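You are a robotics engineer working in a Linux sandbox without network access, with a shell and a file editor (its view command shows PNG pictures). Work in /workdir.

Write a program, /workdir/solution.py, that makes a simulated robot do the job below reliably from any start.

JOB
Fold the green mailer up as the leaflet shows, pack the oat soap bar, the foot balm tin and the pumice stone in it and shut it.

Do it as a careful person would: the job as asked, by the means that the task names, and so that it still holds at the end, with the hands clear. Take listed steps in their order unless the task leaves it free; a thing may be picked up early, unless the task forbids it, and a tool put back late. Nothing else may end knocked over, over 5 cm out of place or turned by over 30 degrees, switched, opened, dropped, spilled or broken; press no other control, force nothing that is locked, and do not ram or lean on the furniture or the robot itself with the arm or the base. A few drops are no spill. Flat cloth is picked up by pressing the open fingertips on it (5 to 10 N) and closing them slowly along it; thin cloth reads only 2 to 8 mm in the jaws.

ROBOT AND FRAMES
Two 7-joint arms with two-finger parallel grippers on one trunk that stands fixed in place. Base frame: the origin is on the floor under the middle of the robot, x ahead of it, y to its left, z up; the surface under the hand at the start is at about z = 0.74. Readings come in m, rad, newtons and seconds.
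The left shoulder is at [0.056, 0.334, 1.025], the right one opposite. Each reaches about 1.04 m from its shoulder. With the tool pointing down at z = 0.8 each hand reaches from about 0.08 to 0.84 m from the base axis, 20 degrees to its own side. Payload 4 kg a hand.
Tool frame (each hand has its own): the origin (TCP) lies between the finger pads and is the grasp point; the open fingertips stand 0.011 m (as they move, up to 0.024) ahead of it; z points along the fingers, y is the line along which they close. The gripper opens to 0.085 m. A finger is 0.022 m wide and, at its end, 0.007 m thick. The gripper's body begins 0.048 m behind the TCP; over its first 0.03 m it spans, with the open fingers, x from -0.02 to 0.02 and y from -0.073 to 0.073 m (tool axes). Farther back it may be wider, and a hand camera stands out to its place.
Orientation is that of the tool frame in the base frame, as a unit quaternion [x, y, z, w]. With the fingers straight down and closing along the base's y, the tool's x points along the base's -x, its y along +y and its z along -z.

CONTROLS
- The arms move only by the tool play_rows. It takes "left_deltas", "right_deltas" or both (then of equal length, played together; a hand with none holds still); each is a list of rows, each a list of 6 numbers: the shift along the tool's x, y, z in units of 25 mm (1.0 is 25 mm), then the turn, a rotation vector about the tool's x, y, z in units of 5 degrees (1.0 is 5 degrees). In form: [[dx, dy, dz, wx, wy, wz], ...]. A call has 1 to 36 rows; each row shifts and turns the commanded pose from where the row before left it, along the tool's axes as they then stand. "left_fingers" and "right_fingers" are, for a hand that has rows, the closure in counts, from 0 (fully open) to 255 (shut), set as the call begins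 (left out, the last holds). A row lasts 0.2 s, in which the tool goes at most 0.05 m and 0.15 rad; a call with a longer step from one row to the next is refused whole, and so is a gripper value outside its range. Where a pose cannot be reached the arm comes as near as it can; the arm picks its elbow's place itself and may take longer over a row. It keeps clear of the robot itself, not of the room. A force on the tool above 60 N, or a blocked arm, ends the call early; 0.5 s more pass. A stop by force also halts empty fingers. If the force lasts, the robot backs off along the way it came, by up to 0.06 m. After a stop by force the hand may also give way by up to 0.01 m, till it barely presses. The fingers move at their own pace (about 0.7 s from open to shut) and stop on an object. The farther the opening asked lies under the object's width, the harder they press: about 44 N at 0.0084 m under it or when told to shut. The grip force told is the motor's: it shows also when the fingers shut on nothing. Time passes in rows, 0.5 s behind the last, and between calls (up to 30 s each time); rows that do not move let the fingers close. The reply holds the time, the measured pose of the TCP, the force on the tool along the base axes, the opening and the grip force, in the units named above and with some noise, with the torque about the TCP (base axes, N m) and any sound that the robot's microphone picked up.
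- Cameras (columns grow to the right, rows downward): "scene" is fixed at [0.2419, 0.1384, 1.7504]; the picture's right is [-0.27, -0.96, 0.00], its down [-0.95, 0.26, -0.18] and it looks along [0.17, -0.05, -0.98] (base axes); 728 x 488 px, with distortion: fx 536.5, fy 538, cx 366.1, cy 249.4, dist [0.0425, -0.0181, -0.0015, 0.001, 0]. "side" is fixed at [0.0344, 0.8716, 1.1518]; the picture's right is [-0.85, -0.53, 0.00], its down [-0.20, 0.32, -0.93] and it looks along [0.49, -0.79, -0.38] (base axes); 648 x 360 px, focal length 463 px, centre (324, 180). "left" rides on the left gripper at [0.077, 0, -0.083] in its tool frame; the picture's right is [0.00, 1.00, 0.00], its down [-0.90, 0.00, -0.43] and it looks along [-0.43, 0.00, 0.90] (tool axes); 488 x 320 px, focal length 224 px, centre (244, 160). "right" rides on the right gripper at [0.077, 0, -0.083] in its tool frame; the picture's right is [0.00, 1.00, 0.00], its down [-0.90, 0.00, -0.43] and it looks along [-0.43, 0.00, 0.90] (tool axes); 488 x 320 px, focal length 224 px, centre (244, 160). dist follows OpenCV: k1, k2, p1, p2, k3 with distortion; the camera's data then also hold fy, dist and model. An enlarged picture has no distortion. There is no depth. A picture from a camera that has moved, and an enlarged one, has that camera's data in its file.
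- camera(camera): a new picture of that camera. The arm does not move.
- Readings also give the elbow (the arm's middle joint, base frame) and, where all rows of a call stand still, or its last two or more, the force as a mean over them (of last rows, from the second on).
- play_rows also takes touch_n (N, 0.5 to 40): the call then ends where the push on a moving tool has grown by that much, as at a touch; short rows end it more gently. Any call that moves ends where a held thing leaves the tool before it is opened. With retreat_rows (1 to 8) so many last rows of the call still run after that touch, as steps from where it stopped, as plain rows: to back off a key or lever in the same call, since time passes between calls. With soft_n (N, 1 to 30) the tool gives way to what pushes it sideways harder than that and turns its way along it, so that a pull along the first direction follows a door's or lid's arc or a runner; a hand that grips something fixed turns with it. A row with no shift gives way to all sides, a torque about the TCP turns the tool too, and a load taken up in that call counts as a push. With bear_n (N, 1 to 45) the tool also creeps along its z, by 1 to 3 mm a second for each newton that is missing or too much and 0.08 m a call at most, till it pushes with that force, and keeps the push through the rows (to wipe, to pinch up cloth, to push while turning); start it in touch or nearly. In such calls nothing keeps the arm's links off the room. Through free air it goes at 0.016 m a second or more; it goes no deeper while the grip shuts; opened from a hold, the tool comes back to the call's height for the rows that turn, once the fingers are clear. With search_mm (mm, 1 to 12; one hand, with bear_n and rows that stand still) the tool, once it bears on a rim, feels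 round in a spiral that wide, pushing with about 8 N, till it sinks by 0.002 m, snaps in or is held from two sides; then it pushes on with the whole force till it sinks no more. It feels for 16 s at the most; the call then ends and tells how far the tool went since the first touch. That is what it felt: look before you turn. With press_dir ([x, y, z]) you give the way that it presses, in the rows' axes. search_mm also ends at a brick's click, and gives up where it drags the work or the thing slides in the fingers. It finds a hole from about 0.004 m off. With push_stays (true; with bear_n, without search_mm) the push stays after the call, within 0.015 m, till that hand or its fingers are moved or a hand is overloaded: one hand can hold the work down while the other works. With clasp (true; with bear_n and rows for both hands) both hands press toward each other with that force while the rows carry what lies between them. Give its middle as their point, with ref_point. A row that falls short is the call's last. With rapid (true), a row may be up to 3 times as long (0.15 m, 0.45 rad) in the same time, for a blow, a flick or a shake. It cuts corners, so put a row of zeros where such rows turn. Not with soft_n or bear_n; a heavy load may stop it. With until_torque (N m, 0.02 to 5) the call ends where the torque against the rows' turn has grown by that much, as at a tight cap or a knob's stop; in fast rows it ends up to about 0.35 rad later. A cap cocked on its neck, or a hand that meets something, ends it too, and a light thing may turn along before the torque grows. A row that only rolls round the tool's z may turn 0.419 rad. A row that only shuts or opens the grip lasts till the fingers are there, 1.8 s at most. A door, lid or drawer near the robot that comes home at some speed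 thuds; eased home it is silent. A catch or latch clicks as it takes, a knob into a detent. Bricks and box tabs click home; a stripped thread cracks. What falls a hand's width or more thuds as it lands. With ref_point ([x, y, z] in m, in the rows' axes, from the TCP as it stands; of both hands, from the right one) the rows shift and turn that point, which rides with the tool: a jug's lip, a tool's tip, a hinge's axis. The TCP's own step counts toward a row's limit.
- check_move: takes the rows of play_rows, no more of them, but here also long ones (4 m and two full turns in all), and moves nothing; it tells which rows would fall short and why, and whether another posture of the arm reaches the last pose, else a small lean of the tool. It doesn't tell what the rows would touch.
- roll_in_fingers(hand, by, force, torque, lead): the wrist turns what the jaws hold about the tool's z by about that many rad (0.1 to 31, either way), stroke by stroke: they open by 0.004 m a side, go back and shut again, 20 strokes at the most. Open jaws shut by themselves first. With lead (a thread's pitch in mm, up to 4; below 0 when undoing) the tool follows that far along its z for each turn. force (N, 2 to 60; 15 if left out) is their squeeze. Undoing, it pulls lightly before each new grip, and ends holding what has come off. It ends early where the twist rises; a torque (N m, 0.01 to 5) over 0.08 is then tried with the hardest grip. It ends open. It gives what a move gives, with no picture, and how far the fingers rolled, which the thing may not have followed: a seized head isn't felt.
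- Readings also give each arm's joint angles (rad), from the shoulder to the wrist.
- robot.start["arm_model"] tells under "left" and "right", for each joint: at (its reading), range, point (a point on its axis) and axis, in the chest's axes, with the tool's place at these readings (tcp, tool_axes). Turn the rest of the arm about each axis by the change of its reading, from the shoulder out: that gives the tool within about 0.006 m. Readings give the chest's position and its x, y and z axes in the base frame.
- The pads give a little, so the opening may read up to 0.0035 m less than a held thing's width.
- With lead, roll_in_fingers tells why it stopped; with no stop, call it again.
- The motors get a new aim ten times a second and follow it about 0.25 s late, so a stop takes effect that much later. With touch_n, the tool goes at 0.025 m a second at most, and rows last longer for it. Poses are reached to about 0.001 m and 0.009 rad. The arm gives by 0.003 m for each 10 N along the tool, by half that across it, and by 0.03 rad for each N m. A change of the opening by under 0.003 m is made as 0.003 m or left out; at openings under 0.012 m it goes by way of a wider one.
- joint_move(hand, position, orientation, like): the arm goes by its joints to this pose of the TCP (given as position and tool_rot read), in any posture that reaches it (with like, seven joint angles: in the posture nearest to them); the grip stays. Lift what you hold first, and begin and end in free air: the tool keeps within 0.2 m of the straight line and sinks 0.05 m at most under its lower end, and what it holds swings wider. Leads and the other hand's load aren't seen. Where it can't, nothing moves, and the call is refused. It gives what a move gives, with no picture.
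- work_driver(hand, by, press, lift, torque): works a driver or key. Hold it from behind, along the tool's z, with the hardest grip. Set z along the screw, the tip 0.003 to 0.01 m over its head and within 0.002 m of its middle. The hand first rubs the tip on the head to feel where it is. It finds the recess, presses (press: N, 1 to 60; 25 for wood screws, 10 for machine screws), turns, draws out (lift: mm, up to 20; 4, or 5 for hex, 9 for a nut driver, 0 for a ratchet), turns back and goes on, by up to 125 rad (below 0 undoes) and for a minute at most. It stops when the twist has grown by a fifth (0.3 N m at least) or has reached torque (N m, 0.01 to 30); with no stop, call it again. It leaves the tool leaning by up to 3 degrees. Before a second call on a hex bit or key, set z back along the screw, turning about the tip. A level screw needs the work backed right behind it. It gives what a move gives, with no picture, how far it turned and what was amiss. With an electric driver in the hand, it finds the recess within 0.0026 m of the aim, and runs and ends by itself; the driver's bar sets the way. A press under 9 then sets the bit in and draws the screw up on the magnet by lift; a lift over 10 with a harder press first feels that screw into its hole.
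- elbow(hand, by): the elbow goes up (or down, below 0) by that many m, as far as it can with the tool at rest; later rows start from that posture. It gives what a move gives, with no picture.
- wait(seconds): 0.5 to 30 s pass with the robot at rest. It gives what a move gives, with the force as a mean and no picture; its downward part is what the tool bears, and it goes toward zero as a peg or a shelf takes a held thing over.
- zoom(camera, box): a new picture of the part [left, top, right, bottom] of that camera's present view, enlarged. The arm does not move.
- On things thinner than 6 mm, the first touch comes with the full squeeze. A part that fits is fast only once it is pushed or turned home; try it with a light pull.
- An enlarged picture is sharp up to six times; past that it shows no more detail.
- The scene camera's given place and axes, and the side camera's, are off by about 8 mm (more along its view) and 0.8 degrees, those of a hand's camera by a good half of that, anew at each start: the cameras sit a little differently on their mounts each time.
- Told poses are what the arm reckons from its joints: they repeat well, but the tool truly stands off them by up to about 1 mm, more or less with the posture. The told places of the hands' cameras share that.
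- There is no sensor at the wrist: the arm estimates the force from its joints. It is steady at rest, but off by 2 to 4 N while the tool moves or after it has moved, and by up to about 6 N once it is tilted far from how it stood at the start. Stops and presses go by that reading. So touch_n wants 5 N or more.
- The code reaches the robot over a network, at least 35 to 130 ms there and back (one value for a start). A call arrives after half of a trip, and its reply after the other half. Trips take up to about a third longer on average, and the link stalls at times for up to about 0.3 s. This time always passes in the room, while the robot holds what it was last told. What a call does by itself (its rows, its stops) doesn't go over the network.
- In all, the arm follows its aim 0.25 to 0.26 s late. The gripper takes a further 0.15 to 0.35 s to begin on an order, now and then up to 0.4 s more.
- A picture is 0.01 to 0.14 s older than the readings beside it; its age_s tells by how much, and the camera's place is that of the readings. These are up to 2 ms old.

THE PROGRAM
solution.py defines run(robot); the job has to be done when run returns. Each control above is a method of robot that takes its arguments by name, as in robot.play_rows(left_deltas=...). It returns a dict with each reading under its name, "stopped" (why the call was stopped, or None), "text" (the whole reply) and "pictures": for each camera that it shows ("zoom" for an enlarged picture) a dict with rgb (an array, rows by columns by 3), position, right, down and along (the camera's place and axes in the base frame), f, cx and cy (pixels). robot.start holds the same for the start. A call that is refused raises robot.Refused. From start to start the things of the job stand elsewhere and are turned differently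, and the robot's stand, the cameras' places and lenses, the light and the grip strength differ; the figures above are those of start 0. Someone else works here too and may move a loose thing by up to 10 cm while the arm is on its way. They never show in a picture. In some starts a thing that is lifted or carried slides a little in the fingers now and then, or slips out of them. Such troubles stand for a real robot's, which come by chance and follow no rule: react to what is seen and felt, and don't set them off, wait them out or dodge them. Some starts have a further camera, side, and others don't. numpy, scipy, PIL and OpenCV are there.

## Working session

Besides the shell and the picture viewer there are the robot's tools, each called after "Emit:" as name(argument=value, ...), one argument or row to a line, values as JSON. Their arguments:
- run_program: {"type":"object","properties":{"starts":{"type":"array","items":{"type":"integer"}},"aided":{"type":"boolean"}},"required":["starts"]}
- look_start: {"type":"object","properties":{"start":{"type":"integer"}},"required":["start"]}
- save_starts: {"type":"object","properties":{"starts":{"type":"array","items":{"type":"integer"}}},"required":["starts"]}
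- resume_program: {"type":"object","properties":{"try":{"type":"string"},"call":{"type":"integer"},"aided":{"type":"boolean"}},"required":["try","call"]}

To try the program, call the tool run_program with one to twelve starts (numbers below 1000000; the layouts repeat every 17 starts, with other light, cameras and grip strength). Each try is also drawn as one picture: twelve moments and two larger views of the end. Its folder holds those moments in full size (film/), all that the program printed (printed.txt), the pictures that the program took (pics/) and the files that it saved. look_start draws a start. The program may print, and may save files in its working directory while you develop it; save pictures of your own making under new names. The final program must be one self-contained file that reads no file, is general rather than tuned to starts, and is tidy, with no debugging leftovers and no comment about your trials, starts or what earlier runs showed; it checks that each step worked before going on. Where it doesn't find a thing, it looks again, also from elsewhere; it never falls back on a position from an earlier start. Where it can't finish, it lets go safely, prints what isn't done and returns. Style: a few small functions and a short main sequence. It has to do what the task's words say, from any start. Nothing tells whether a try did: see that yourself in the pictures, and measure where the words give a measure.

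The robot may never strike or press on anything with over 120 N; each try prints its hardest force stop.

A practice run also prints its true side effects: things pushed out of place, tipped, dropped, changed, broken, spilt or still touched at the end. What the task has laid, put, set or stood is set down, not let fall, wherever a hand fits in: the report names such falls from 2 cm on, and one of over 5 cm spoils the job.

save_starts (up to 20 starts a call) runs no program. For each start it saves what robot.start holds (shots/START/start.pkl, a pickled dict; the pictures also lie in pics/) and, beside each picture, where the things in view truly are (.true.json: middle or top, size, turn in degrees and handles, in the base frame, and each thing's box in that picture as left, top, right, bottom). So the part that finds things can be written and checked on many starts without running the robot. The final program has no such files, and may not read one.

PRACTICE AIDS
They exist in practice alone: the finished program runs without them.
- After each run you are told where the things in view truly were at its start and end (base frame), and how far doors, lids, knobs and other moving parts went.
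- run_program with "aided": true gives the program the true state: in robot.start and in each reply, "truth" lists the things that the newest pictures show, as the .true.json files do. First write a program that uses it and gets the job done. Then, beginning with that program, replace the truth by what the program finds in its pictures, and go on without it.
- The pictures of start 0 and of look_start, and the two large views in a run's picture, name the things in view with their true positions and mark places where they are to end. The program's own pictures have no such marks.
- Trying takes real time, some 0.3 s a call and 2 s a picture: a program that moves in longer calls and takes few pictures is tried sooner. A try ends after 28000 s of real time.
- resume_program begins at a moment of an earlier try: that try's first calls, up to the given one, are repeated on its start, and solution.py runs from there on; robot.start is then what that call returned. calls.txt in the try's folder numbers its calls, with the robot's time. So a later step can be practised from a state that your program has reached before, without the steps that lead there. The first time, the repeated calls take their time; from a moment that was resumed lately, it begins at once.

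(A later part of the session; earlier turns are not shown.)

Emit:
run_program(
  starts=[135,136,137,138,139,140,141,142,143,144,145,146],
  aided=true,
)

```text
start 135: the program ran to its end; ended at 457 s after 315 calls; force stops 0; side effects: none; picture: runs/068_start135/film.png
truly, at the start (base frame, m): green mailer middle [0.405, 0.209, 0.741], turned -48.0 degrees; oat soap bar middle [0.331, -0.055, 0.755], turned -97.0 degrees; green mailer inside top [0.408, 0.212, 0.743], turned -48.0 degrees; foot balm tin middle [0.408, -0.065, 0.754], turned -97.0 degrees; pumice stone middle [0.486, -0.074, 0.755], turned -97.0 degrees; green mailer lid middle [0.528, 0.318, 0.741], turned to -0.0 degrees (shut 90.0, open 0.0); green mailer tuck flap middle [0.586, 0.37, 0.741], turned to -0.0 degrees (shut 90.0, open 0.0); green mailer left lid wing middle [0.463, 0.392, 0.741], turned to 0.0 degrees (shut 90.0, open 0.0); green mailer back wall middle [0.467, 0.265, 0.741], turned to -0.0 degrees (shut 90.0, open 0.0); green mailer right lid wing middle [0.593, 0.245, 0.741], turned to 0.0 degrees (shut 90.0, open 0.0); green mailer left back ear middle [0.394, 0.345, 0.741], turned to 0.0 degrees (shut 90.0, open 0.0); green mailer right back ear middle [0.538, 0.182, 0.741], turned to 0.0 degrees (shut 90.0, open 0.0); gift tray middle [0.408, -0.065, 0.746], turned -97.0 degrees; green mailer left outer wall middle [0.327, 0.297, 0.741], turned to -0.0 degrees (shut 90.0, open 0.0); green mailer right outer wall middle [0.483, 0.121, 0.741], turned to -0.0 degrees (shut 90.0, open 0.0); green mailer left wall top middle [0.305, 0.322, 0.741], turned to 0.0 degrees (shut 90.0, open 0.0)
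truly, at the end (base frame, m): green mailer middle [0.457, 0.224, 0.741], turned -85.0 degrees; oat soap bar middle [0.462, 0.173, 0.754], turned 4.0 degrees; green mailer inside top [0.461, 0.224, 0.743], turned -85.0 degrees; foot balm tin middle [0.438, 0.222, 0.754], turned -93.0 degrees; pumice stone middle [0.452, 0.27, 0.754], turned 6.0 degrees; green mailer right wall top middle [0.465, 0.139, 0.799], turned to 93.1 degrees (shut 90.0, open 0.0); green mailer lid middle [0.457, 0.224, 0.798], turned to 90.5 degrees (shut 90.0, open 0.0); green mailer tuck flap middle [0.406, 0.219, 0.771], turned to 89.1 degrees (shut 90.0, open 0.0); green mailer front wall middle [0.403, 0.219, 0.77], turned to 89.3 degrees (shut 90.0, open 0.0); green mailer right front ear middle [0.434, 0.137, 0.769], turned to 89.5 degrees (shut 90.0, open 0.0); green mailer right lid wing middle [0.464, 0.147, 0.777], turned to 88.9 degrees (shut 90.0, open 0.0); green mailer right inner wall middle [0.464, 0.143, 0.771], turned to 86.2 degrees (shut 90.0, open 0.0); green mailer right outer wall middle [0.465, 0.136, 0.771], turned to 89.5 degrees (shut 90.0, open 0.0); green mailer left wall top middle [0.449, 0.309, 0.799], turned to 92.8 degrees (shut 90.0, open 0.0); green mailer right back ear middle [0.494, 0.142, 0.769], turned to 89.5 degrees (shut 90.0, open 0.0); green mailer left outer wall middle [0.449, 0.312, 0.771], turned to 89.5 degrees (shut 90.0, open 0.0)
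truly, parts that move: green mailer lid turns from 90 (shut) to 0 (open) degrees: -0 at the start, -0.8 to 90.5 on the way, 90.5 at the end; green mailer tuck flap turns from 90 (shut) to 0 (open) degrees: -0 at the start, -0 to 118.7 on the way, 89.1 at the end; green mailer left lid wing turns from 90 (shut) to 0 (open) degrees: 0 at the start, -0.1 to 158.7 on the way, 95 at the end; green mailer back wall turns from 90 (shut) to 0 (open) degrees: -0 at the start, -0 to 91.3 on the way, 91.3 at the end; green mailer right lid wing turns from 90 (shut) to 0 (open) degrees: 0 at the start, 0 to 119.3 on the way, 88.9 at the end; green mailer left back ear turns from 90 (shut) to 0 (open) degrees: 0 at the start, 0 to 163.9 on the way, 89.5 at the end; green mailer right back ear turns from 90 (shut) to 0 (open) degrees: 0 at the start, 0 to 159.9 on the way, 89.5 at the end; green mailer left outer wall turns from 90 (shut) to 0 (open) degrees: -0 at the start, -0 to 90.4 on the way, 89.5 at the end
DONE

start 136: the program ran to its end; ended at 493 s after 316 calls; force stops 0; side effects: none; picture: runs/068_start136/film.png
truly, at the start (base frame, m): green mailer middle [0.405, 0.232, 0.741], turned -72.0 degrees; oat soap bar middle [0.469, -0.124, 0.755], turned 89.0 degrees; green mailer inside top [0.409, 0.233, 0.743], turned -72.0 degrees; foot balm tin middle [0.391, -0.122, 0.754], turned 89.0 degrees; pumice stone middle [0.313, -0.12, 0.755], turned 89.0 degrees; green mailer left lid wing middle [0.533, 0.376, 0.741], turned to 0.0 degrees (shut 90.0, open 0.0); green mailer left back ear middle [0.45, 0.361, 0.741], turned to 0.0 degrees (shut 90.0, open 0.0); green mailer lid middle [0.562, 0.282, 0.741], turned to -0.0 degrees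 (shut 90.0, open 0.0); green mailer back wall middle [0.485, 0.258, 0.741], turned to -0.0 degrees (shut 90.0, open 0.0); green mailer tuck flap middle [0.636, 0.306, 0.741], turned to -0.0 degrees (shut 90.0, open 0.0); green mailer left outer wall middle [0.37, 0.344, 0.741], turned to -0.0 degrees (shut 90.0, open 0.0); green mailer left wall top middle [0.36, 0.375, 0.741], turned to 0.0 degrees (shut 90.0, open 0.0); green mailer right lid wing middle [0.592, 0.189, 0.741], turned to 0.0 degrees (shut 90.0, open 0.0); green mailer left inner wall middle [0.35, 0.405, 0.741], turned to 0.0 degrees (shut 90.0, open 0.0); green mailer right back ear middle [0.516, 0.154, 0.741], turned to 0.0 degrees (shut 90.0, open 0.0); gift tray middle [0.391, -0.122, 0.746], turned 89.0 degrees
truly, at the end (base frame, m): green mailer middle [0.44, 0.215, 0.741], turned -87.0 degrees; oat soap bar middle [0.446, 0.166, 0.754], turned -178.0 degrees; green mailer inside top [0.444, 0.215, 0.743], turned -87.0 degrees; foot balm tin middle [0.423, 0.214, 0.754], turned 91.0 degrees; pumice stone middle [0.437, 0.262, 0.754], turned -176.0 degrees; green mailer right wall top middle [0.444, 0.13, 0.799], turned to 92.7 degrees (shut 90.0, open 0.0); green mailer lid middle [0.441, 0.215, 0.799], turned to 89.9 degrees (shut 90.0, open 0.0); green mailer tuck flap middle [0.389, 0.212, 0.772], turned to 89.7 degrees (shut 90.0, open 0.0); green mailer front wall middle [0.386, 0.212, 0.77], turned to 89.2 degrees (shut 90.0, open 0.0); green mailer right lid wing middle [0.444, 0.137, 0.777], turned to 88.9 degrees (shut 90.0, open 0.0); green mailer right front ear middle [0.414, 0.128, 0.769], turned to 89.5 degrees (shut 90.0, open 0.0); green mailer right inner wall middle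 [0.444, 0.133, 0.771], turned to 86.6 degrees (shut 90.0, open 0.0); green mailer right outer wall middle [0.444, 0.126, 0.771], turned to 89.5 degrees (shut 90.0, open 0.0); green mailer left wall top middle [0.436, 0.3, 0.799], turned to 92.8 degrees (shut 90.0, open 0.0); green mailer right back ear middle [0.474, 0.131, 0.769], turned to 89.5 degrees (shut 90.0, open 0.0); green mailer left outer wall middle [0.436, 0.303, 0.771], turned to 89.5 degrees (shut 90.0, open 0.0)
truly, parts that move: green mailer left lid wing turns from 90 (shut) to 0 (open) degrees: 0 at the start, -0.1 to 150.1 on the way, 89 at the end; green mailer left back ear turns from 90 (shut) to 0 (open) degrees: 0 at the start, 0 to 162.2 on the way, 89.5 at the end; green mailer lid turns from 90 (shut) to 0 (open) degrees: -0 at the start, -0.8 to 89.9 on the way, 89.9 at the end; green mailer back wall turns from 90 (shut) to 0 (open) degrees: -0 at the start, -0 to 91.3 on the way, 91.2 at the end; green mailer tuck flap turns from 90 (shut) to 0 (open) degrees: -0 at the start, -0 to 116.9 on the way, 89.7 at the end; green mailer left outer wall turns from 90 (shut) to 0 (open) degrees: -0 at the start, -0 to 90.4 on the way, 89.5 at the end; green mailer left wall top turns from 90 (shut) to 0 (open) degrees: 0 at the start, 0 to 99.2 on the way, 92.8 at the end; green mailer right lid wing turns from 90 (shut) to 0 (open) degrees: 0 at the start, 0 to 127.1 on the way, 88.9 at the end
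DONE

start 137: the program ran to its end; ended at 510 s after 315 calls; force stops 0; side effects: none; picture: runs/068_start137/film.png
truly, at the start (base frame, m): green mailer middle [0.368, 0.275, 0.741], turned -120.0 degrees; oat soap bar middle [0.339, -0.006, 0.755], turned -109.0 degrees; green mailer inside top [0.372, 0.273, 0.743], turned -120.0 degrees; foot balm tin middle [0.413, -0.032, 0.754], turned -109.0 degrees; pumice stone middle [0.486, -0.058, 0.755], turned -109.0 degrees; gift tray middle [0.413, -0.032, 0.746], turned -109.0 degrees; green mailer left inner wall middle [0.459, 0.432, 0.741], turned to 0.0 degrees (shut 90.0, open 0.0); green mailer left back ear middle [0.493, 0.328, 0.741], turned to 0.0 degrees (shut 90.0, open 0.0); green mailer left wall top middle [0.443, 0.405, 0.741], turned to 0.0 degrees (shut 90.0, open 0.0); green mailer left outer wall middle [0.427, 0.377, 0.741], turned to -0.0 degrees (shut 90.0, open 0.0); green mailer left lid wing middle [0.56, 0.277, 0.741], turned to 0.0 degrees (shut 90.0, open 0.0); green mailer right lid wing middle [0.462, 0.107, 0.741], turned to 0.0 degrees (shut 90.0, open 0.0); green mailer right back ear middle [0.384, 0.14, 0.741], turned to 0.0 degrees (shut 90.0, open 0.0); green mailer right inner wall middle [0.277, 0.118, 0.741], turned to 0.0 degrees (shut 90.0, open 0.0); green mailer right wall top middle [0.293, 0.145, 0.741], turned to 0.0 degrees (shut 90.0, open 0.0); green mailer left front ear middle [0.352, 0.41, 0.741], turned to -0.0 degrees (shut 90.0, open 0.0)
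truly, at the end (base frame, m): green mailer middle [0.468, 0.221, 0.741], turned -86.0 degrees; oat soap bar middle [0.476, 0.172, 0.754], turned 5.0 degrees; green mailer inside top [0.472, 0.222, 0.743], turned -86.0 degrees; foot balm tin middle [0.45, 0.219, 0.754], turned -109.0 degrees; pumice stone middle [0.466, 0.269, 0.754], turned 4.0 degrees; green mailer right wall top middle [0.474, 0.136, 0.799], turned to 92.9 degrees (shut 90.0, open 0.0); green mailer lid middle [0.468, 0.221, 0.797], turned to 91.3 degrees (shut 90.0, open 0.0); green mailer front wall middle [0.413, 0.217, 0.77], turned to 89.3 degrees (shut 90.0, open 0.0); green mailer tuck flap middle [0.416, 0.218, 0.769], turned to 88.2 degrees (shut 90.0, open 0.0); green mailer right front ear middle [0.444, 0.134, 0.769], turned to 89.5 degrees (shut 90.0, open 0.0); green mailer right lid wing middle [0.474, 0.144, 0.776], turned to 88.9 degrees (shut 90.0, open 0.0); green mailer right inner wall middle [0.474, 0.14, 0.771], turned to 86.4 degrees (shut 90.0, open 0.0); green mailer right outer wall middle [0.474, 0.133, 0.771], turned to 89.5 degrees (shut 90.0, open 0.0); green mailer left wall top middle [0.461, 0.306, 0.799], turned to 92.7 degrees (shut 90.0, open 0.0); green mailer right back ear middle [0.504, 0.139, 0.769], turned to 89.5 degrees (shut 90.0, open 0.0); green mailer left outer wall middle [0.461, 0.31, 0.771], turned to 89.5 degrees (shut 90.0, open 0.0)
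truly, parts that move: green mailer left inner wall turns from 90 (shut) to 0 (open) degrees: 0 at the start, 0 to 99.5 on the way, 86.6 at the end; green mailer left back ear turns from 90 (shut) to 0 (open) degrees: 0 at the start, 0 to 166.1 on the way, 89.5 at the end; green mailer left wall top turns from 90 (shut) to 0 (open) degrees: 0 at the start, 0 to 99 on the way, 92.7 at the end; green mailer left outer wall turns from 90 (shut) to 0 (open) degrees: -0 at the start, -0 to 90.4 on the way, 89.5 at the end; green mailer left lid wing turns from 90 (shut) to 0 (open) degrees: 0 at the start, -0.5 to 154 on the way, 90.4 at the end; green mailer right lid wing turns from 90 (shut) to 0 (open) degrees: 0 at the start, 0 to 127.7 on the way, 88.9 at the end; green mailer right back ear turns from 90 (shut) to 0 (open) degrees: 0 at the start, 0 to 160.3 on the way, 89.5 at the end; green mailer right inner wall turns from 90 (shut) to 0 (open) degrees: 0 at the start, -0.1 to 99.8 on the way, 86.4 at the end
DONE

start 138: the program ran to its end; ended at 483 s after 324 calls; force stops 0; side effects: none; picture: runs/068_start138/film.png
truly, at the start (base frame, m): green mailer middle [0.327, 0.173, 0.741], turned -98.0 degrees; oat soap bar middle [0.364, -0.155, 0.755], turned -71.0 degrees; green mailer inside top [0.331, 0.172, 0.743], turned -98.0 degrees; foot balm tin middle [0.437, -0.129, 0.754], turned -71.0 degrees; pumice stone middle [0.511, -0.103, 0.755], turned -71.0 degrees; green mailer left lid wing middle [0.504, 0.248, 0.741], turned to 0.0 degrees (shut 90.0, open 0.0); green mailer lid middle [0.49, 0.15, 0.741], turned to -0.0 degrees (shut 90.0, open 0.0); gift tray middle [0.437, -0.129, 0.746], turned -71.0 degrees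; green mailer tuck flap middle [0.567, 0.14, 0.741], turned to -0.0 degrees (shut 90.0, open 0.0); green mailer back wall middle [0.41, 0.161, 0.741], turned to -0.0 degrees (shut 90.0, open 0.0); green mailer left back ear middle [0.423, 0.269, 0.741], turned to 0.0 degrees (shut 90.0, open 0.0); green mailer right lid wing middle [0.477, 0.053, 0.741], turned to 0.0 degrees (shut 90.0, open 0.0); green mailer right back ear middle [0.393, 0.054, 0.741], turned to 0.0 degrees (shut 90.0, open 0.0); green mailer left outer wall middle [0.343, 0.289, 0.741], turned to -0.0 degrees (shut 90.0, open 0.0); green mailer left wall top middle [0.348, 0.321, 0.741], turned to 0.0 degrees (shut 90.0, open 0.0); green mailer left inner wall middle [0.352, 0.353, 0.741], turned to 0.0 degrees (shut 90.0, open 0.0)
truly, at the end (base frame, m): green mailer middle [0.449, 0.209, 0.741], turned -88.0 degrees; oat soap bar middle [0.452, 0.16, 0.754], turned 2.0 degrees; green mailer inside top [0.453, 0.209, 0.743], turned -88.0 degrees; foot balm tin middle [0.427, 0.208, 0.754], turned -69.0 degrees; pumice stone middle [0.448, 0.257, 0.754], turned 2.0 degrees; green mailer right wall top middle [0.452, 0.123, 0.799], turned to 92.8 degrees (shut 90.0, open 0.0); green mailer lid middle [0.45, 0.209, 0.798], turned to 90.7 degrees (shut 90.0, open 0.0); green mailer tuck flap middle [0.398, 0.207, 0.771], turned to 88.9 degrees (shut 90.0, open 0.0); green mailer front wall middle [0.395, 0.207, 0.77], turned to 89.2 degrees (shut 90.0, open 0.0); green mailer right front ear middle [0.421, 0.123, 0.769], turned to 89.5 degrees (shut 90.0, open 0.0); green mailer right lid wing middle [0.452, 0.131, 0.777], turned to 88.9 degrees (shut 90.0, open 0.0); green mailer right inner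 wall middle [0.452, 0.127, 0.771], turned to 86.5 degrees (shut 90.0, open 0.0); green mailer right outer wall middle [0.452, 0.12, 0.771], turned to 89.5 degrees (shut 90.0, open 0.0); green mailer left wall top middle [0.447, 0.294, 0.799], turned to 91.4 degrees (shut 90.0, open 0.0); green mailer right back ear middle [0.482, 0.124, 0.769], turned to 89.5 degrees (shut 90.0, open 0.0); green mailer left lid wing middle [0.447, 0.286, 0.777], turned to 88.9 degrees (shut 90.0, open 0.0)
truly, parts that move: green mailer left lid wing turns from 90 (shut) to 0 (open) degrees: 0 at the start, -0.2 to 146.1 on the way, 88.9 at the end; green mailer lid turns from 90 (shut) to 0 (open) degrees: -0 at the start, -0.8 to 90.7 on the way, 90.7 at the end; green mailer tuck flap turns from 90 (shut) to 0 (open) degrees: -0 at the start, -0 to 115 on the way, 88.9 at the end; green mailer back wall turns from 90 (shut) to 0 (open) degrees: -0 at the start, -0 to 91.3 on the way, 91.3 at the end; green mailer left back ear turns from 90 (shut) to 0 (open) degrees: 0 at the start, 0 to 162.7 on the way, 89.5 at the end; green mailer right lid wing turns from 90 (shut) to 0 (open) degrees: 0 at the start, 0 to 128.5 on the way, 88.9 at the end; green mailer right back ear turns from 90 (shut) to 0 (open) degrees: 0 at the start, 0 to 160.7 on the way, 89.5 at the end; green mailer left outer wall turns from 90 (shut) to 0 (open) degrees: -0 at the start, -0 to 90.4 on the way, 89.5 at the end
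DONE

start 139: the program ran to its end; ended at 491 s after 339 calls; force stops 0; side effects: none; picture: runs/068_start139/film.png
truly, at the start (base frame, m): green mailer middle [0.559, 0.158, 0.741], turned -29.0 degrees; oat soap bar middle [0.543, -0.148, 0.755], turned -120.0 degrees; green mailer inside top [0.561, 0.161, 0.743], turned -29.0 degrees; foot balm tin middle [0.61, -0.187, 0.754], turned -120.0 degrees; pumice stone middle [0.678, -0.226, 0.755], turned -120.0 degrees; green mailer left front ear middle [0.425, 0.139, 0.741], turned to -0.0 degrees (shut 90.0, open 0.0); green mailer left outer wall middle [0.456, 0.215, 0.741], turned to -0.0 degrees (shut 90.0, open 0.0); green mailer front wall middle [0.519, 0.085, 0.741], turned to 0.0 degrees (shut 90.0, open 0.0); green mailer left wall top middle [0.428, 0.23, 0.741], turned to -0.0 degrees (shut 90.0, open 0.0); green mailer left inner wall middle [0.4, 0.246, 0.741], turned to 0.0 degrees (shut 90.0, open 0.0); gift tray middle [0.61, -0.187, 0.746], turned -120.0 degrees; green mailer left back ear middle [0.504, 0.282, 0.741], turned to 0.0 degrees (shut 90.0, open 0.0); green mailer back wall middle [0.6, 0.231, 0.741], turned to -0.0 degrees (shut 90.0, open 0.0); green mailer right front ear middle [0.615, 0.034, 0.741], turned to -0.0 degrees (shut 90.0, open 0.0); green mailer right outer wall middle [0.662, 0.101, 0.741], turned to -0.0 degrees (shut 90.0, open 0.0); green mailer left lid wing middle [0.553, 0.35, 0.741], turned to 0.0 degrees (shut 90.0, open 0.0)
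truly, at the end (base frame, m): green mailer middle [0.518, 0.212, 0.741], turned -86.0 degrees; oat soap bar middle [0.521, 0.162, 0.754], turned 2.0 degrees; green mailer inside top [0.522, 0.212, 0.743], turned -86.0 degrees; foot balm tin middle [0.498, 0.211, 0.754], turned -118.0 degrees; pumice stone middle [0.514, 0.26, 0.754], turned 4.0 degrees; green mailer right wall top middle [0.524, 0.127, 0.799], turned to 92.2 degrees (shut 90.0, open 0.0); green mailer lid middle [0.518, 0.212, 0.799], turned to 88.9 degrees (shut 90.0, open 0.0); green mailer tuck flap middle [0.467, 0.208, 0.774], turned to 90.7 degrees (shut 90.0, open 0.0); green mailer front wall middle [0.464, 0.208, 0.77], turned to 89.3 degrees (shut 90.0, open 0.0); green mailer right lid wing middle [0.523, 0.135, 0.778], turned to 88.8 degrees (shut 90.0, open 0.0); green mailer right front ear middle [0.494, 0.125, 0.769], turned to 89.5 degrees (shut 90.0, open 0.0); green mailer right inner wall middle [0.524, 0.131, 0.771], turned to 87.1 degrees (shut 90.0, open 0.0); green mailer right outer wall middle [0.524, 0.124, 0.771], turned to 89.5 degrees (shut 90.0, open 0.0); green mailer left wall top middle [0.512, 0.297, 0.799], turned to 92.8 degrees (shut 90.0, open 0.0); green mailer right back ear middle [0.554, 0.129, 0.769], turned to 89.5 degrees (shut 90.0, open 0.0); green mailer left lid wing middle [0.512, 0.289, 0.778], turned to 88.8 degrees (shut 90.0, open 0.0)
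truly, parts that move: green mailer left front ear turns from 90 (shut) to 0 (open) degrees: -0 at the start, -0 to 160.1 on the way, 89.5 at the end; green mailer left outer wall turns from 90 (shut) to 0 (open) degrees: -0 at the start, -0 to 90.4 on the way, 89.5 at the end; green mailer front wall turns from 90 (shut) to 0 (open) degrees: 0 at the start, 0 to 91.4 on the way, 89.3 at the end; green mailer left wall top turns from 90 (shut) to 0 (open) degrees: -0 at the start, -0 to 99.4 on the way, 92.8 at the end; green mailer left inner wall turns from 90 (shut) to 0 (open) degrees: 0 at the start, 0 to 99.3 on the way, 86.5 at the end; green mailer left back ear turns from 90 (shut) to 0 (open) degrees: 0 at the start, 0 to 160.8 on the way, 89.5 at the end; green mailer back wall turns from 90 (shut) to 0 (open) degrees: -0 at the start, -0 to 91.3 on the way, 91.1 at the end; green mailer right front ear turns from 90 (shut) to 0 (open) degrees: -0 at the start, -0 to 158.2 on the way, 89.5 at the end
DONE

start 140: the program ran to its end; ended at 460 s after 320 calls; force stops 0; side effects: none; picture: runs/068_start140/film.png
truly, at the start (base frame, m): green mailer middle [0.497, 0.214, 0.741], turned -51.0 degrees; oat soap bar middle [0.52, -0.063, 0.755], turned 79.0 degrees; green mailer inside top [0.5, 0.216, 0.743], turned -51.0 degrees; foot balm tin middle [0.444, -0.048, 0.754], turned 79.0 degrees; pumice stone middle [0.367, -0.032, 0.755], turned 79.0 degrees; gift tray middle [0.444, -0.048, 0.746], turned 79.0 degrees; green mailer right front ear middle [0.503, 0.078, 0.741], turned to -0.0 degrees (shut 90.0, open 0.0); green mailer right inner wall middle [0.613, 0.074, 0.741], turned to 0.0 degrees (shut 90.0,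 open 0.0); green mailer right wall top middle [0.593, 0.098, 0.741], turned to 0.0 degrees (shut 90.0, open 0.0); green mailer right outer wall middle [0.572, 0.123, 0.741], turned to -0.0 degrees (shut 90.0, open 0.0); green mailer front wall middle [0.434, 0.161, 0.741], turned to 0.0 degrees (shut 90.0, open 0.0); green mailer left outer wall middle [0.423, 0.305, 0.741], turned to -0.0 degrees (shut 90.0, open 0.0); green mailer left back ear middle [0.491, 0.35, 0.741], turned to 0.0 degrees (shut 90.0, open 0.0); green mailer back wall middle [0.562, 0.267, 0.741], turned to -0.0 degrees (shut 90.0, open 0.0); green mailer left wall top middle [0.402, 0.33, 0.741], turned to 0.0 degrees (shut 90.0, open 0.0); green mailer left front ear middle [0.365, 0.246, 0.741], turned to -0.0 degrees (shut 90.0, open 0.0)
truly, at the end (base frame, m): green mailer middle [0.471, 0.217, 0.741], turned -86.0 degrees; oat soap bar middle [0.476, 0.167, 0.754], turned -176.0 degrees; green mailer inside top [0.475, 0.217, 0.743], turned -86.0 degrees; foot balm tin middle [0.454, 0.216, 0.754], turned 82.0 degrees; pumice stone middle [0.469, 0.266, 0.754], turned -177.0 degrees; green mailer right wall top middle [0.476, 0.132, 0.799], turned to 92.7 degrees (shut 90.0, open 0.0); green mailer lid middle [0.471, 0.217, 0.798], turned to 90.1 degrees (shut 90.0, open 0.0); green mailer tuck flap middle [0.419, 0.213, 0.772], turned to 89.4 degrees (shut 90.0, open 0.0); green mailer front wall middle [0.417, 0.213, 0.77], turned to 89.2 degrees (shut 90.0, open 0.0); green mailer right lid wing middle [0.476, 0.139, 0.777], turned to 88.9 degrees (shut 90.0, open 0.0); green mailer right front ear middle [0.446, 0.13, 0.769], turned to 89.5 degrees (shut 90.0, open 0.0); green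 mailer right inner wall middle [0.476, 0.135, 0.771], turned to 86.6 degrees (shut 90.0, open 0.0); green mailer right outer wall middle [0.477, 0.128, 0.771], turned to 89.5 degrees (shut 90.0, open 0.0); green mailer left wall top middle [0.465, 0.302, 0.799], turned to 92.7 degrees (shut 90.0, open 0.0); green mailer right back ear middle [0.506, 0.134, 0.769], turned to 89.5 degrees (shut 90.0, open 0.0); green mailer left outer wall middle [0.465, 0.305, 0.771], turned to 89.5 degrees (shut 90.0, open 0.0)
truly, parts that move: green mailer right front ear turns from 90 (shut) to 0 (open) degrees: -0 at the start, -0 to 157.9 on the way, 89.5 at the end; green mailer right inner wall turns from 90 (shut) to 0 (open) degrees: 0 at the start, 0 to 108.5 on the way, 86.6 at the end; green mailer right wall top turns from 90 (shut) to 0 (open) degrees: 0 at the start, 0 to 99.3 on the way, 92.7 at the end; green mailer right outer wall turns from 90 (shut) to 0 (open) degrees: -0 at the start, -0 to 90.5 on the way, 89.5 at the end; green mailer front wall turns from 90 (shut) to 0 (open) degrees: 0 at the start, 0 to 92.3 on the way, 89.2 at the end; green mailer left outer wall turns from 90 (shut) to 0 (open) degrees: -0 at the start, -0 to 90.4 on the way, 89.5 at the end; green mailer left back ear turns from 90 (shut) to 0 (open) degrees: 0 at the start, 0 to 162.4 on the way, 89.5 at the end; green mailer back wall turns from 90 (shut) to 0 (open) degrees: -0 at the start, -0 to 91.3 on the way, 91.2 at the end
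DONE

start 141: the program ran to its end; ended at 478 s after 331 calls; force stops 0; side effects: none; picture: runs/068_start141/film.png
truly, at the start (base frame, m): green mailer middle [0.368, 0.102, 0.741], turned -68.0 degrees; oat soap bar middle [0.313, -0.208, 0.755], turned -98.0 degrees; green mailer inside top [0.372, 0.103, 0.743], turned -68.0 degrees; foot balm tin middle [0.391, -0.218, 0.754], turned -98.0 degrees; pumice stone middle [0.468, -0.228, 0.755], turned -98.0 degrees; gift tray middle [0.391, -0.218, 0.746], turned -98.0 degrees; green mailer back wall middle [0.445, 0.133, 0.741], turned to -0.0 degrees (shut 90.0, open 0.0); green mailer lid middle [0.52, 0.164, 0.741], turned to -0.0 degrees (shut 90.0, open 0.0); green mailer right back ear middle [0.485, 0.032, 0.741], turned to 0.0 degrees (shut 90.0, open 0.0); green mailer right lid wing middle [0.558, 0.073, 0.741], turned to 0.0 degrees (shut 90.0, open 0.0); green mailer left back ear middle [0.403, 0.233, 0.741], turned to 0.0 degrees (shut 90.0, open 0.0); green mailer right outer wall middle [0.412, -0.007, 0.741], turned to -0.0 degrees (shut 90.0, open 0.0); green mailer left lid wing middle [0.484, 0.255, 0.741], turned to 0.0 degrees (shut 90.0, open 0.0); green mailer right inner wall middle [0.437, -0.067, 0.741], turned to 0.0 degrees (shut 90.0, open 0.0); green mailer left outer wall middle [0.324, 0.21, 0.741], turned to -0.0 degrees (shut 90.0, open 0.0); green mailer right wall top middle [0.425, -0.037, 0.741], turned to 0.0 degrees (shut 90.0, open 0.0)
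truly, at the end (base frame, m): green mailer middle [0.442, 0.219, 0.741], turned -82.0 degrees; oat soap bar middle [0.453, 0.171, 0.754], turned 8.0 degrees; green mailer inside top [0.446, 0.219, 0.743], turned -82.0 degrees; foot balm tin middle [0.423, 0.218, 0.754], turned -92.0 degrees; pumice stone middle [0.438, 0.268, 0.754], turned 8.0 degrees; green mailer right wall top middle [0.455, 0.134, 0.799], turned to 92.7 degrees (shut 90.0, open 0.0); green mailer lid middle [0.443, 0.219, 0.798], turned to 90.7 degrees (shut 90.0, open 0.0); green mailer tuck flap middle [0.392, 0.211, 0.771], turned to 88.9 degrees (shut 90.0, open 0.0); green mailer front wall middle [0.389, 0.211, 0.77], turned to 89.3 degrees (shut 90.0, open 0.0); green mailer right front ear middle [0.425, 0.13, 0.769], turned to 89.5 degrees (shut 90.0, open 0.0); green mailer right lid wing middle [0.454, 0.142, 0.777], turned to 88.9 degrees (shut 90.0, open 0.0); green mailer right inner wall middle [0.454, 0.138, 0.771], turned to 86.5 degrees (shut 90.0, open 0.0); green mailer right outer wall middle [0.455, 0.131, 0.771], turned to 89.5 degrees (shut 90.0, open 0.0); green mailer left wall top middle [0.43, 0.303, 0.799], turned to 92.1 degrees (shut 90.0, open 0.0); green mailer right back ear middle [0.484, 0.139, 0.769], turned to 89.5 degrees (shut 90.0, open 0.0); green mailer left outer wall middle [0.429, 0.306, 0.771], turned to 89.5 degrees (shut 90.0, open 0.0)
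truly, parts that move: green mailer back wall turns from 90 (shut) to 0 (open) degrees: -0 at the start, -0 to 91.3 on the way, 91.1 at the end; green mailer lid turns from 90 (shut) to 0 (open) degrees: -0 at the start, -0.1 to 90.7 on the way, 90.7 at the end; green mailer right back ear turns from 90 (shut) to 0 (open) degrees: 0 at the start, 0 to 160.6 on the way, 89.5 at the end; green mailer right lid wing turns from 90 (shut) to 0 (open) degrees: 0 at the start, 0 to 131.2 on the way, 88.9 at the end; green mailer left back ear turns from 90 (shut) to 0 (open) degrees: 0 at the start, 0 to 161.2 on the way, 89.5 at the end; green mailer right outer wall turns from 90 (shut) to 0 (open) degrees: -0 at the start, -0 to 90.5 on the way, 89.5 at the end; green mailer left lid wing turns from 90 (shut) to 0 (open) degrees: 0 at the start, -0.8 to 152 on the way, 90.2 at the end; green mailer right inner wall turns from 90 (shut) to 0 (open) degrees: 0 at the start, 0 to 108 on the way, 86.5 at the end
DONE

start 142: the program ran to its end; ended at 477 s after 323 calls; force stops 0; side effects: none; picture: runs/068_start142/film.png
truly, at the start (base frame, m): green mailer middle [0.388, 0.148, 0.741], turned -100.0 degrees; oat soap bar middle [0.516, -0.153, 0.755], turned 95.0 degrees; green mailer inside top [0.392, 0.147, 0.743], turned -100.0 degrees; foot balm tin middle [0.438, -0.16, 0.754], turned 95.0 degrees; pumice stone middle [0.36, -0.166, 0.755], turned 95.0 degrees; green mailer left back ear middle [0.488, 0.24, 0.741], turned to 0.0 degrees (shut 90.0, open 0.0); green mailer left lid wing middle [0.568, 0.215, 0.741], turned to 0.0 degrees (shut 90.0, open 0.0); green mailer left outer wall middle [0.409, 0.264, 0.741], turned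 to -0.0 degrees (shut 90.0, open 0.0); green mailer back wall middle [0.47, 0.133, 0.741], turned to -0.0 degrees (shut 90.0, open 0.0); green mailer left wall top middle [0.415, 0.296, 0.741], turned to 0.0 degrees (shut 90.0, open 0.0); green mailer lid middle [0.55, 0.119, 0.741], turned to -0.0 degrees (shut 90.0, open 0.0); green mailer left inner wall middle [0.42, 0.327, 0.741], turned to 0.0 degrees (shut 90.0, open 0.0); gift tray middle [0.438, -0.16, 0.746], turned 95.0 degrees; green mailer left front ear middle [0.327, 0.27, 0.741], turned to -0.0 degrees (shut 90.0, open 0.0); green mailer tuck flap middle [0.626, 0.105, 0.741], turned to -0.0 degrees (shut 90.0, open 0.0); green mailer front wall middle [0.306, 0.163, 0.741], turned to 0.0 degrees (shut 90.0, open 0.0)
truly, at the end (base frame, m): green mailer middle [0.44, 0.221, 0.741], turned -85.0 degrees; oat soap bar middle [0.448, 0.172, 0.754], turned -175.0 degrees; green mailer inside top [0.444, 0.222, 0.743], turned -85.0 degrees; foot balm tin middle [0.424, 0.221, 0.754], turned 99.0 degrees; pumice stone middle [0.439, 0.269, 0.754], turned -175.0 degrees; green mailer right wall top middle [0.447, 0.136, 0.799], turned to 93.0 degrees (shut 90.0, open 0.0); green mailer lid middle [0.441, 0.221, 0.798], turned to 90.8 degrees (shut 90.0, open 0.0); green mailer front wall middle [0.386, 0.217, 0.77], turned to 89.2 degrees (shut 90.0, open 0.0); green mailer tuck flap middle [0.389, 0.217, 0.77], turned to 88.8 degrees (shut 90.0, open 0.0); green mailer right front ear middle [0.416, 0.134, 0.769], turned to 89.5 degrees (shut 90.0, open 0.0); green mailer right lid wing middle [0.447, 0.144, 0.777], turned to 88.9 degrees (shut 90.0, open 0.0); green mailer right inner wall middle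 [0.447, 0.14, 0.771], turned to 86.3 degrees (shut 90.0, open 0.0); green mailer right outer wall middle [0.447, 0.133, 0.771], turned to 89.5 degrees (shut 90.0, open 0.0); green mailer left wall top middle [0.434, 0.306, 0.799], turned to 92.8 degrees (shut 90.0, open 0.0); green mailer right back ear middle [0.477, 0.139, 0.769], turned to 89.5 degrees (shut 90.0, open 0.0); green mailer left outer wall middle [0.433, 0.31, 0.771], turned to 89.5 degrees (shut 90.0, open 0.0)
truly, parts that move: green mailer left back ear turns from 90 (shut) to 0 (open) degrees: 0 at the start, 0 to 162.9 on the way, 89.5 at the end; green mailer left lid wing turns from 90 (shut) to 0 (open) degrees: 0 at the start, -0.7 to 156 on the way, 90.1 at the end; green mailer left outer wall turns from 90 (shut) to 0 (open) degrees: -0 at the start, -0 to 90.4 on the way, 89.5 at the end; green mailer back wall turns from 90 (shut) to 0 (open) degrees: -0 at the start, -0 to 91.3 on the way, 91.2 at the end; green mailer left wall top turns from 90 (shut) to 0 (open) degrees: 0 at the start, -0.1 to 99.3 on the way, 92.8 at the end; green mailer lid turns from 90 (shut) to 0 (open) degrees: -0 at the start, -0.9 to 90.8 on the way, 90.8 at the end; green mailer left inner wall turns from 90 (shut) to 0 (open) degrees: 0 at the start, 0 to 108.9 on the way, 86.5 at the end; green mailer left front ear turns from 90 (shut) to 0 (open) degrees: -0 at the start, -0 to 163.1 on the way, 89.5 at the end
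DONE

start 143: the program ran to its end; ended at 732 s after 487 calls; force stops 0; side effects: none; picture: runs/068_start143/film.png
truly, at the start (base frame, m): green mailer middle [0.377, 0.326, 0.741], turned -72.0 degrees; oat soap bar middle [0.405, -0.039, 0.755], turned -89.0 degrees; green mailer inside top [0.381, 0.327, 0.743], turned -72.0 degrees; foot balm tin middle [0.483, -0.038, 0.754], turned -89.0 degrees; pumice stone middle [0.561, -0.037, 0.755], turned -89.0 degrees; gift tray middle [0.483, -0.038, 0.746], turned -89.0 degrees; green mailer right inner wall middle [0.434, 0.153, 0.741], turned to 0.0 degrees (shut 90.0, open 0.0); green mailer right wall top middle [0.424, 0.184, 0.741], turned to 0.0 degrees (shut 90.0, open 0.0); green mailer left back ear middle [0.421, 0.455, 0.741], turned to 0.0 degrees (shut 90.0, open 0.0); green mailer back wall middle [0.456, 0.352, 0.741], turned to -0.0 degrees (shut 90.0, open 0.0); green mailer left lid wing middle [0.503, 0.471, 0.741], turned to 0.0 degrees (shut 90.0, open 0.0); green mailer lid middle [0.533, 0.377, 0.741], turned to -0.0 degrees (shut 90.0, open 0.0); green mailer right outer wall middle [0.414, 0.214, 0.741], turned to -0.0 degrees (shut 90.0, open 0.0); green mailer left outer wall middle [0.341, 0.438, 0.741], turned to -0.0 degrees (shut 90.0, open 0.0); green mailer right front ear middle [0.334, 0.197, 0.741], turned to -0.0 degrees (shut 90.0, open 0.0); green mailer left wall top middle [0.33, 0.468, 0.741], turned to 0.0 degrees (shut 90.0, open 0.0)
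truly, at the end (base frame, m): green mailer middle [0.482, 0.224, 0.741], turned -84.0 degrees; oat soap bar middle [0.509, 0.253, 0.754], turned -84.0 degrees; green mailer inside top [0.486, 0.225, 0.743], turned -84.0 degrees; foot balm tin middle [0.462, 0.217, 0.754], turned 72.0 degrees; pumice stone middle [0.463, 0.262, 0.768], turned 6.0 degrees; green mailer tuck flap middle [0.431, 0.219, 0.791], turned to 98.0 degrees (shut 90.0, open 0.0); green mailer lid middle [0.483, 0.224, 0.808], turned to 79.9 degrees (shut 90.0, open 0.0); green mailer right wall top middle [0.49, 0.139, 0.799], turned to 92.8 degrees (shut 90.0, open 0.0); green mailer left wall top middle [0.473, 0.309, 0.8], turned to 89.1 degrees (shut 90.0, open 0.0); green mailer right lid wing middle [0.487, 0.147, 0.787], turned to 88.6 degrees (shut 90.0, open 0.0); green mailer front wall middle [0.427, 0.219, 0.77], turned to 89.3 degrees (shut 90.0, open 0.0); green mailer left outer wall middle [0.473, 0.312, 0.771], turned to 89.5 degrees (shut 90.0, open 0.0); green mailer left front ear middle [0.443, 0.306, 0.769], turned to 89.5 degrees (shut 90.0, open 0.0); green mailer left lid wing middle [0.476, 0.28, 0.803], turned to 165.1 degrees (shut 90.0, open 0.0); green mailer right front ear middle [0.46, 0.136, 0.769], turned to 89.5 degrees (shut 90.0, open 0.0); green mailer left inner wall middle [0.473, 0.305, 0.771], turned to 90.1 degrees (shut 90.0, open 0.0)
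truly, parts that move: green mailer right inner wall turns from 90 (shut) to 0 (open) degrees: 0 at the start, 0 to 99.8 on the way, 86.5 at the end; green mailer right wall top turns from 90 (shut) to 0 (open) degrees: 0 at the start, 0 to 99.4 on the way, 92.8 at the end; green mailer left back ear turns from 90 (shut) to 0 (open) degrees: 0 at the start, 0 to 157.9 on the way, 89.5 at the end; green mailer back wall turns from 90 (shut) to 0 (open) degrees: -0 at the start, -0 to 91.3 on the way, 90.9 at the end; green mailer left lid wing turns from 90 (shut) to 0 (open) degrees: 0 at the start, -0.7 to 165.1 on the way, 165.1 at the end; green mailer lid turns from 90 (shut) to 0 (open) degrees: -0 at the start, -0.9 to 79.9 on the way, 79.9 at the end; green mailer right outer wall turns from 90 (shut) to 0 (open) degrees: -0 at the start, -0 to 90.5 on the way, 89.5 at the end; green mailer left outer wall turns from 90 (shut) to 0 (open) degrees: -0 at the start, -0 to 90.4 on the way, 89.5 at the end
FAILED in shut_lid at call 487: the lid does not stay shut with its flap inside

start 144: the program ran to its end; ended at 449 s after 328 calls; force stops 0; side effects: none; picture: runs/068_start144/film.png
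truly, at the start (base frame, m): green mailer middle [0.476, 0.163, 0.741], turned -70.0 degrees; oat soap bar middle [0.563, -0.139, 0.755], turned 87.0 degrees; green mailer inside top [0.479, 0.164, 0.743], turned -70.0 degrees; foot balm tin middle [0.485, -0.135, 0.754], turned 87.0 degrees; pumice stone middle [0.407, -0.132, 0.755], turned 87.0 degrees; green mailer back wall middle [0.554, 0.191, 0.741], turned to -0.0 degrees (shut 90.0, open 0.0); green mailer left back ear middle [0.515, 0.293, 0.741], turned to 0.0 degrees (shut 90.0, open 0.0); green mailer left outer wall middle [0.436, 0.274, 0.741], turned to -0.0 degrees (shut 90.0, open 0.0); green mailer left wall top middle [0.425, 0.304, 0.741], turned to 0.0 degrees (shut 90.0, open 0.0); green mailer front wall middle [0.398, 0.135, 0.741], turned to 0.0 degrees (shut 90.0, open 0.0); green mailer lid middle [0.63, 0.219, 0.741], turned to -0.0 degrees (shut 90.0, open 0.0); green mailer left lid wing middle [0.597, 0.312, 0.741], turned to 0.0 degrees (shut 90.0, open 0.0); green mailer left front ear middle [0.362, 0.237, 0.741], turned to -0.0 degrees (shut 90.0, open 0.0); green mailer left inner wall middle [0.414, 0.334, 0.741], turned to 0.0 degrees (shut 90.0, open 0.0); gift tray middle [0.485, -0.135, 0.746], turned 87.0 degrees; green mailer right back ear middle [0.589, 0.089, 0.741], turned to 0.0 degrees (shut 90.0, open 0.0)
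truly, at the end (base frame, m): green mailer middle [0.467, 0.224, 0.741], turned -82.0 degrees; oat soap bar middle [0.479, 0.175, 0.754], turned -173.0 degrees; green mailer inside top [0.471, 0.225, 0.743], turned -82.0 degrees; foot balm tin middle [0.451, 0.221, 0.754], turned 95.0 degrees; pumice stone middle [0.467, 0.271, 0.754], turned -173.0 degrees; green mailer right wall top middle [0.478, 0.14, 0.799], turned to 92.8 degrees (shut 90.0, open 0.0); green mailer lid middle [0.467, 0.224, 0.798], turned to 90.6 degrees (shut 90.0, open 0.0); green mailer tuck flap middle [0.416, 0.217, 0.771], turned to 89.0 degrees (shut 90.0, open 0.0); green mailer front wall middle [0.413, 0.217, 0.77], turned to 89.2 degrees (shut 90.0, open 0.0); green mailer right front ear middle [0.448, 0.136, 0.769], turned to 89.5 degrees (shut 90.0, open 0.0); green mailer right lid wing middle [0.477, 0.148, 0.777], turned to 88.9 degrees (shut 90.0, open 0.0); green mailer right inner wall middle [0.477, 0.143, 0.771], turned to 86.5 degrees (shut 90.0, open 0.0); green mailer right outer wall middle [0.478, 0.136, 0.771], turned to 89.5 degrees (shut 90.0, open 0.0); green mailer left wall top middle [0.456, 0.309, 0.799], turned to 93.0 degrees (shut 90.0, open 0.0); green mailer right back ear middle [0.507, 0.144, 0.769], turned to 89.5 degrees (shut 90.0, open 0.0); green mailer left outer wall middle [0.455, 0.312, 0.771], turned to 89.5 degrees (shut 90.0, open 0.0)
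truly, parts that move: green mailer back wall turns from 90 (shut) to 0 (open) degrees: -0 at the start, -0 to 92.6 on the way, 91.2 at the end; green mailer left back ear turns from 90 (shut) to 0 (open) degrees: 0 at the start, 0 to 164.1 on the way, 89.5 at the end; green mailer left outer wall turns from 90 (shut) to 0 (open) degrees: -0 at the start, -0 to 90.4 on the way, 89.5 at the end; green mailer left wall top turns from 90 (shut) to 0 (open) degrees: 0 at the start, 0 to 99.3 on the way, 93 at the end; green mailer front wall turns from 90 (shut) to 0 (open) degrees: 0 at the start, 0 to 92.6 on the way, 89.2 at the end; green mailer lid turns from 90 (shut) to 0 (open) degrees: -0 at the start, -0.5 to 90.6 on the way, 90.6 at the end; green mailer left lid wing turns from 90 (shut) to 0 (open) degrees: 0 at the start, -1.8 to 158.5 on the way, 94.5 at the end; green mailer left front ear turns from 90 (shut) to 0 (open) degrees: -0 at the start, -0 to 164.1 on the way, 89.5 at the end
DONE

start 145: the program ran to its end; ended at 477 s after 327 calls; force stops 0; side effects: none; picture: runs/068_start145/film.png
truly, at the start (base frame, m): green mailer middle [0.391, 0.302, 0.741], turned -108.0 degrees; oat soap bar middle [0.518, -0.055, 0.755], turned 138.0 degrees; green mailer inside top [0.395, 0.301, 0.743], turned -108.0 degrees; foot balm tin middle [0.466, -0.113, 0.754], turned 138.0 degrees; pumice stone middle [0.414, -0.171, 0.755], turned 138.0 degrees; green mailer left back ear middle [0.502, 0.38, 0.741], turned to 0.0 degrees (shut 90.0, open 0.0); green mailer left lid wing middle [0.578, 0.344, 0.741], turned to 0.0 degrees (shut 90.0, open 0.0); green mailer left outer wall middle [0.427, 0.414, 0.741], turned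 to -0.0 degrees (shut 90.0, open 0.0); green mailer back wall middle [0.47, 0.276, 0.741], turned to -0.0 degrees (shut 90.0, open 0.0); green mailer left wall top middle [0.437, 0.445, 0.741], turned to 0.0 degrees (shut 90.0, open 0.0); green mailer lid middle [0.547, 0.251, 0.741], turned to -0.0 degrees (shut 90.0, open 0.0); green mailer left inner wall middle [0.447, 0.475, 0.741], turned to 0.0 degrees (shut 90.0, open 0.0); green mailer left front ear middle [0.347, 0.431, 0.741], turned to -0.0 degrees (shut 90.0, open 0.0); green mailer tuck flap middle [0.621, 0.227, 0.741], turned to -0.0 degrees (shut 90.0, open 0.0); green mailer front wall middle [0.312, 0.328, 0.741], turned to 0.0 degrees (shut 90.0, open 0.0); green mailer right back ear middle [0.434, 0.174, 0.741], turned to 0.0 degrees (shut 90.0, open 0.0)
truly, at the end (base frame, m): green mailer middle [0.476, 0.215, 0.741], turned -86.0 degrees; oat soap bar middle [0.485, 0.164, 0.754], turned -176.0 degrees; green mailer inside top [0.48, 0.215, 0.743], turned -86.0 degrees; foot balm tin middle [0.46, 0.213, 0.754], turned 143.0 degrees; pumice stone middle [0.478, 0.262, 0.754], turned -177.0 degrees; green mailer right wall top middle [0.483, 0.13, 0.799], turned to 93.0 degrees (shut 90.0, open 0.0); green mailer lid middle [0.476, 0.215, 0.797], turned to 91.4 degrees (shut 90.0, open 0.0); green mailer front wall middle [0.422, 0.211, 0.77], turned to 89.3 degrees (shut 90.0, open 0.0); green mailer tuck flap middle [0.425, 0.211, 0.769], turned to 88.1 degrees (shut 90.0, open 0.0); green mailer right front ear middle [0.452, 0.128, 0.769], turned to 89.5 degrees (shut 90.0, open 0.0); green mailer right lid wing middle [0.483, 0.138, 0.776], turned to 88.9 degrees (shut 90.0, open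 0.0); green mailer right inner wall middle [0.482, 0.134, 0.771], turned to 86.2 degrees (shut 90.0, open 0.0); green mailer right outer wall middle [0.483, 0.127, 0.771], turned to 89.5 degrees (shut 90.0, open 0.0); green mailer left wall top middle [0.469, 0.3, 0.799], turned to 92.8 degrees (shut 90.0, open 0.0); green mailer right back ear middle [0.512, 0.133, 0.769], turned to 89.5 degrees (shut 90.0, open 0.0); green mailer back wall middle [0.529, 0.219, 0.771], turned to 91.1 degrees (shut 90.0, open 0.0)
truly, parts that move: green mailer left back ear turns from 90 (shut) to 0 (open) degrees: 0 at the start, 0 to 163.9 on the way, 89.5 at the end; green mailer left lid wing turns from 90 (shut) to 0 (open) degrees: 0 at the start, -0.3 to 154.3 on the way, 91.8 at the end; green mailer left outer wall turns from 90 (shut) to 0 (open) degrees: -0 at the start, -0 to 90.4 on the way, 89.5 at the end; green mailer back wall turns from 90 (shut) to 0 (open) degrees: -0 at the start, -0 to 91.3 on the way, 91.1 at the end; green mailer left wall top turns from 90 (shut) to 0 (open) degrees: 0 at the start, 0 to 99 on the way, 92.8 at the end; green mailer lid turns from 90 (shut) to 0 (open) degrees: -0 at the start, -0 to 91.4 on the way, 91.4 at the end; green mailer left inner wall turns from 90 (shut) to 0 (open) degrees: 0 at the start, 0 to 103.1 on the way, 86.5 at the end; green mailer left front ear turns from 90 (shut) to 0 (open) degrees: -0 at the start, -0 to 164.6 on the way, 89.5 at the end
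DONE

start 146: the program ran to its end; ended at 473 s after 317 calls; force stops 0; side effects: none; picture: runs/068_start146/film.png
truly, at the start (base frame, m): green mailer middle [0.488, 0.269, 0.741], turned -62.0 degrees; oat soap bar middle [0.441, -0.127, 0.755], turned -91.0 degrees; green mailer inside top [0.492, 0.271, 0.743], turned -62.0 degrees; foot balm tin middle [0.519, -0.128, 0.754], turned -91.0 degrees; pumice stone middle [0.597, -0.129, 0.755], turned -91.0 degrees; green mailer left back ear middle [0.509, 0.404, 0.741], turned to 0.0 degrees (shut 90.0, open 0.0); green mailer back wall middle [0.562, 0.309, 0.741], turned to -0.0 degrees (shut 90.0, open 0.0); green mailer left outer wall middle [0.433, 0.373, 0.741], turned to -0.0 degrees (shut 90.0, open 0.0); green mailer left lid wing middle [0.587, 0.434, 0.741], turned to 0.0 degrees (shut 90.0, open 0.0); green mailer left wall top middle [0.417, 0.401, 0.741], turned to 0.0 degrees (shut 90.0, open 0.0); green mailer lid middle [0.633, 0.347, 0.741], turned to -0.0 degrees (shut 90.0, open 0.0); green mailer left inner wall middle [0.402, 0.429, 0.741], turned to 0.0 degrees (shut 90.0, open 0.0); gift tray middle [0.519, -0.128, 0.746], turned -91.0 degrees; green mailer left front ear middle [0.365, 0.326, 0.741], turned to -0.0 degrees (shut 90.0, open 0.0); green mailer front wall middle [0.416, 0.23, 0.741], turned to 0.0 degrees (shut 90.0, open 0.0); green mailer right back ear middle [0.612, 0.212, 0.741], turned to 0.0 degrees (shut 90.0, open 0.0)
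truly, at the end (base frame, m): green mailer middle [0.47, 0.212, 0.741], turned -87.0 degrees; oat soap bar middle [0.476, 0.164, 0.754], turned 3.0 degrees; green mailer inside top [0.474, 0.213, 0.743], turned -87.0 degrees; foot balm tin middle [0.454, 0.213, 0.754], turned -88.0 degrees; pumice stone middle [0.471, 0.261, 0.754], turned 3.0 degrees; green mailer right wall top middle [0.475, 0.127, 0.799], turned to 92.7 degrees (shut 90.0, open 0.0); green mailer lid middle [0.471, 0.212, 0.798], turned to 90.3 degrees (shut 90.0, open 0.0); green mailer tuck flap middle [0.419, 0.21, 0.771], turned to 89.3 degrees (shut 90.0, open 0.0); green mailer front wall middle [0.416, 0.21, 0.77], turned to 89.3 degrees (shut 90.0, open 0.0); green mailer right front ear middle [0.445, 0.126, 0.769], turned to 89.5 degrees (shut 90.0, open 0.0); green mailer right lid wing middle [0.475, 0.135, 0.777], turned to 88.9 degrees (shut 90.0, open 0.0); green mailer right inner wall middle [0.475, 0.131, 0.771], turned to 86.6 degrees (shut 90.0, open 0.0); green mailer right outer wall middle [0.475, 0.124, 0.771], turned to 89.5 degrees (shut 90.0, open 0.0); green mailer left wall top middle [0.466, 0.298, 0.799], turned to 92.7 degrees (shut 90.0, open 0.0); green mailer right back ear middle [0.505, 0.129, 0.769], turned to 89.5 degrees (shut 90.0, open 0.0); green mailer back wall middle [0.524, 0.215, 0.771], turned to 91.1 degrees (shut 90.0, open 0.0)
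truly, parts that move: green mailer left back ear turns from 90 (shut) to 0 (open) degrees: 0 at the start, 0 to 163.7 on the way, 89.5 at the end; green mailer back wall turns from 90 (shut) to 0 (open) degrees: -0 at the start, -0 to 91.3 on the way, 91.1 at the end; green mailer left outer wall turns from 90 (shut) to 0 (open) degrees: -0 at the start, -0 to 90.4 on the way, 89.5 at the end; green mailer left lid wing turns from 90 (shut) to 0 (open) degrees: 0 at the start, -0.2 to 149.3 on the way, 88.9 at the end; green mailer left wall top turns from 90 (shut) to 0 (open) degrees: 0 at the start, 0 to 99.5 on the way, 92.7 at the end; green mailer lid turns from 90 (shut) to 0 (open) degrees: -0 at the start, -0 to 90.3 on the way, 90.3 at the end; green mailer left inner wall turns from 90 (shut) to 0 (open) degrees: 0 at the start, 0 to 101 on the way, 86.6 at the end; green mailer left front ear turns from 90 (shut) to 0 (open) degrees: -0 at the start, -0 to 162.5 on the way, 89.5 at the end
DONE
```

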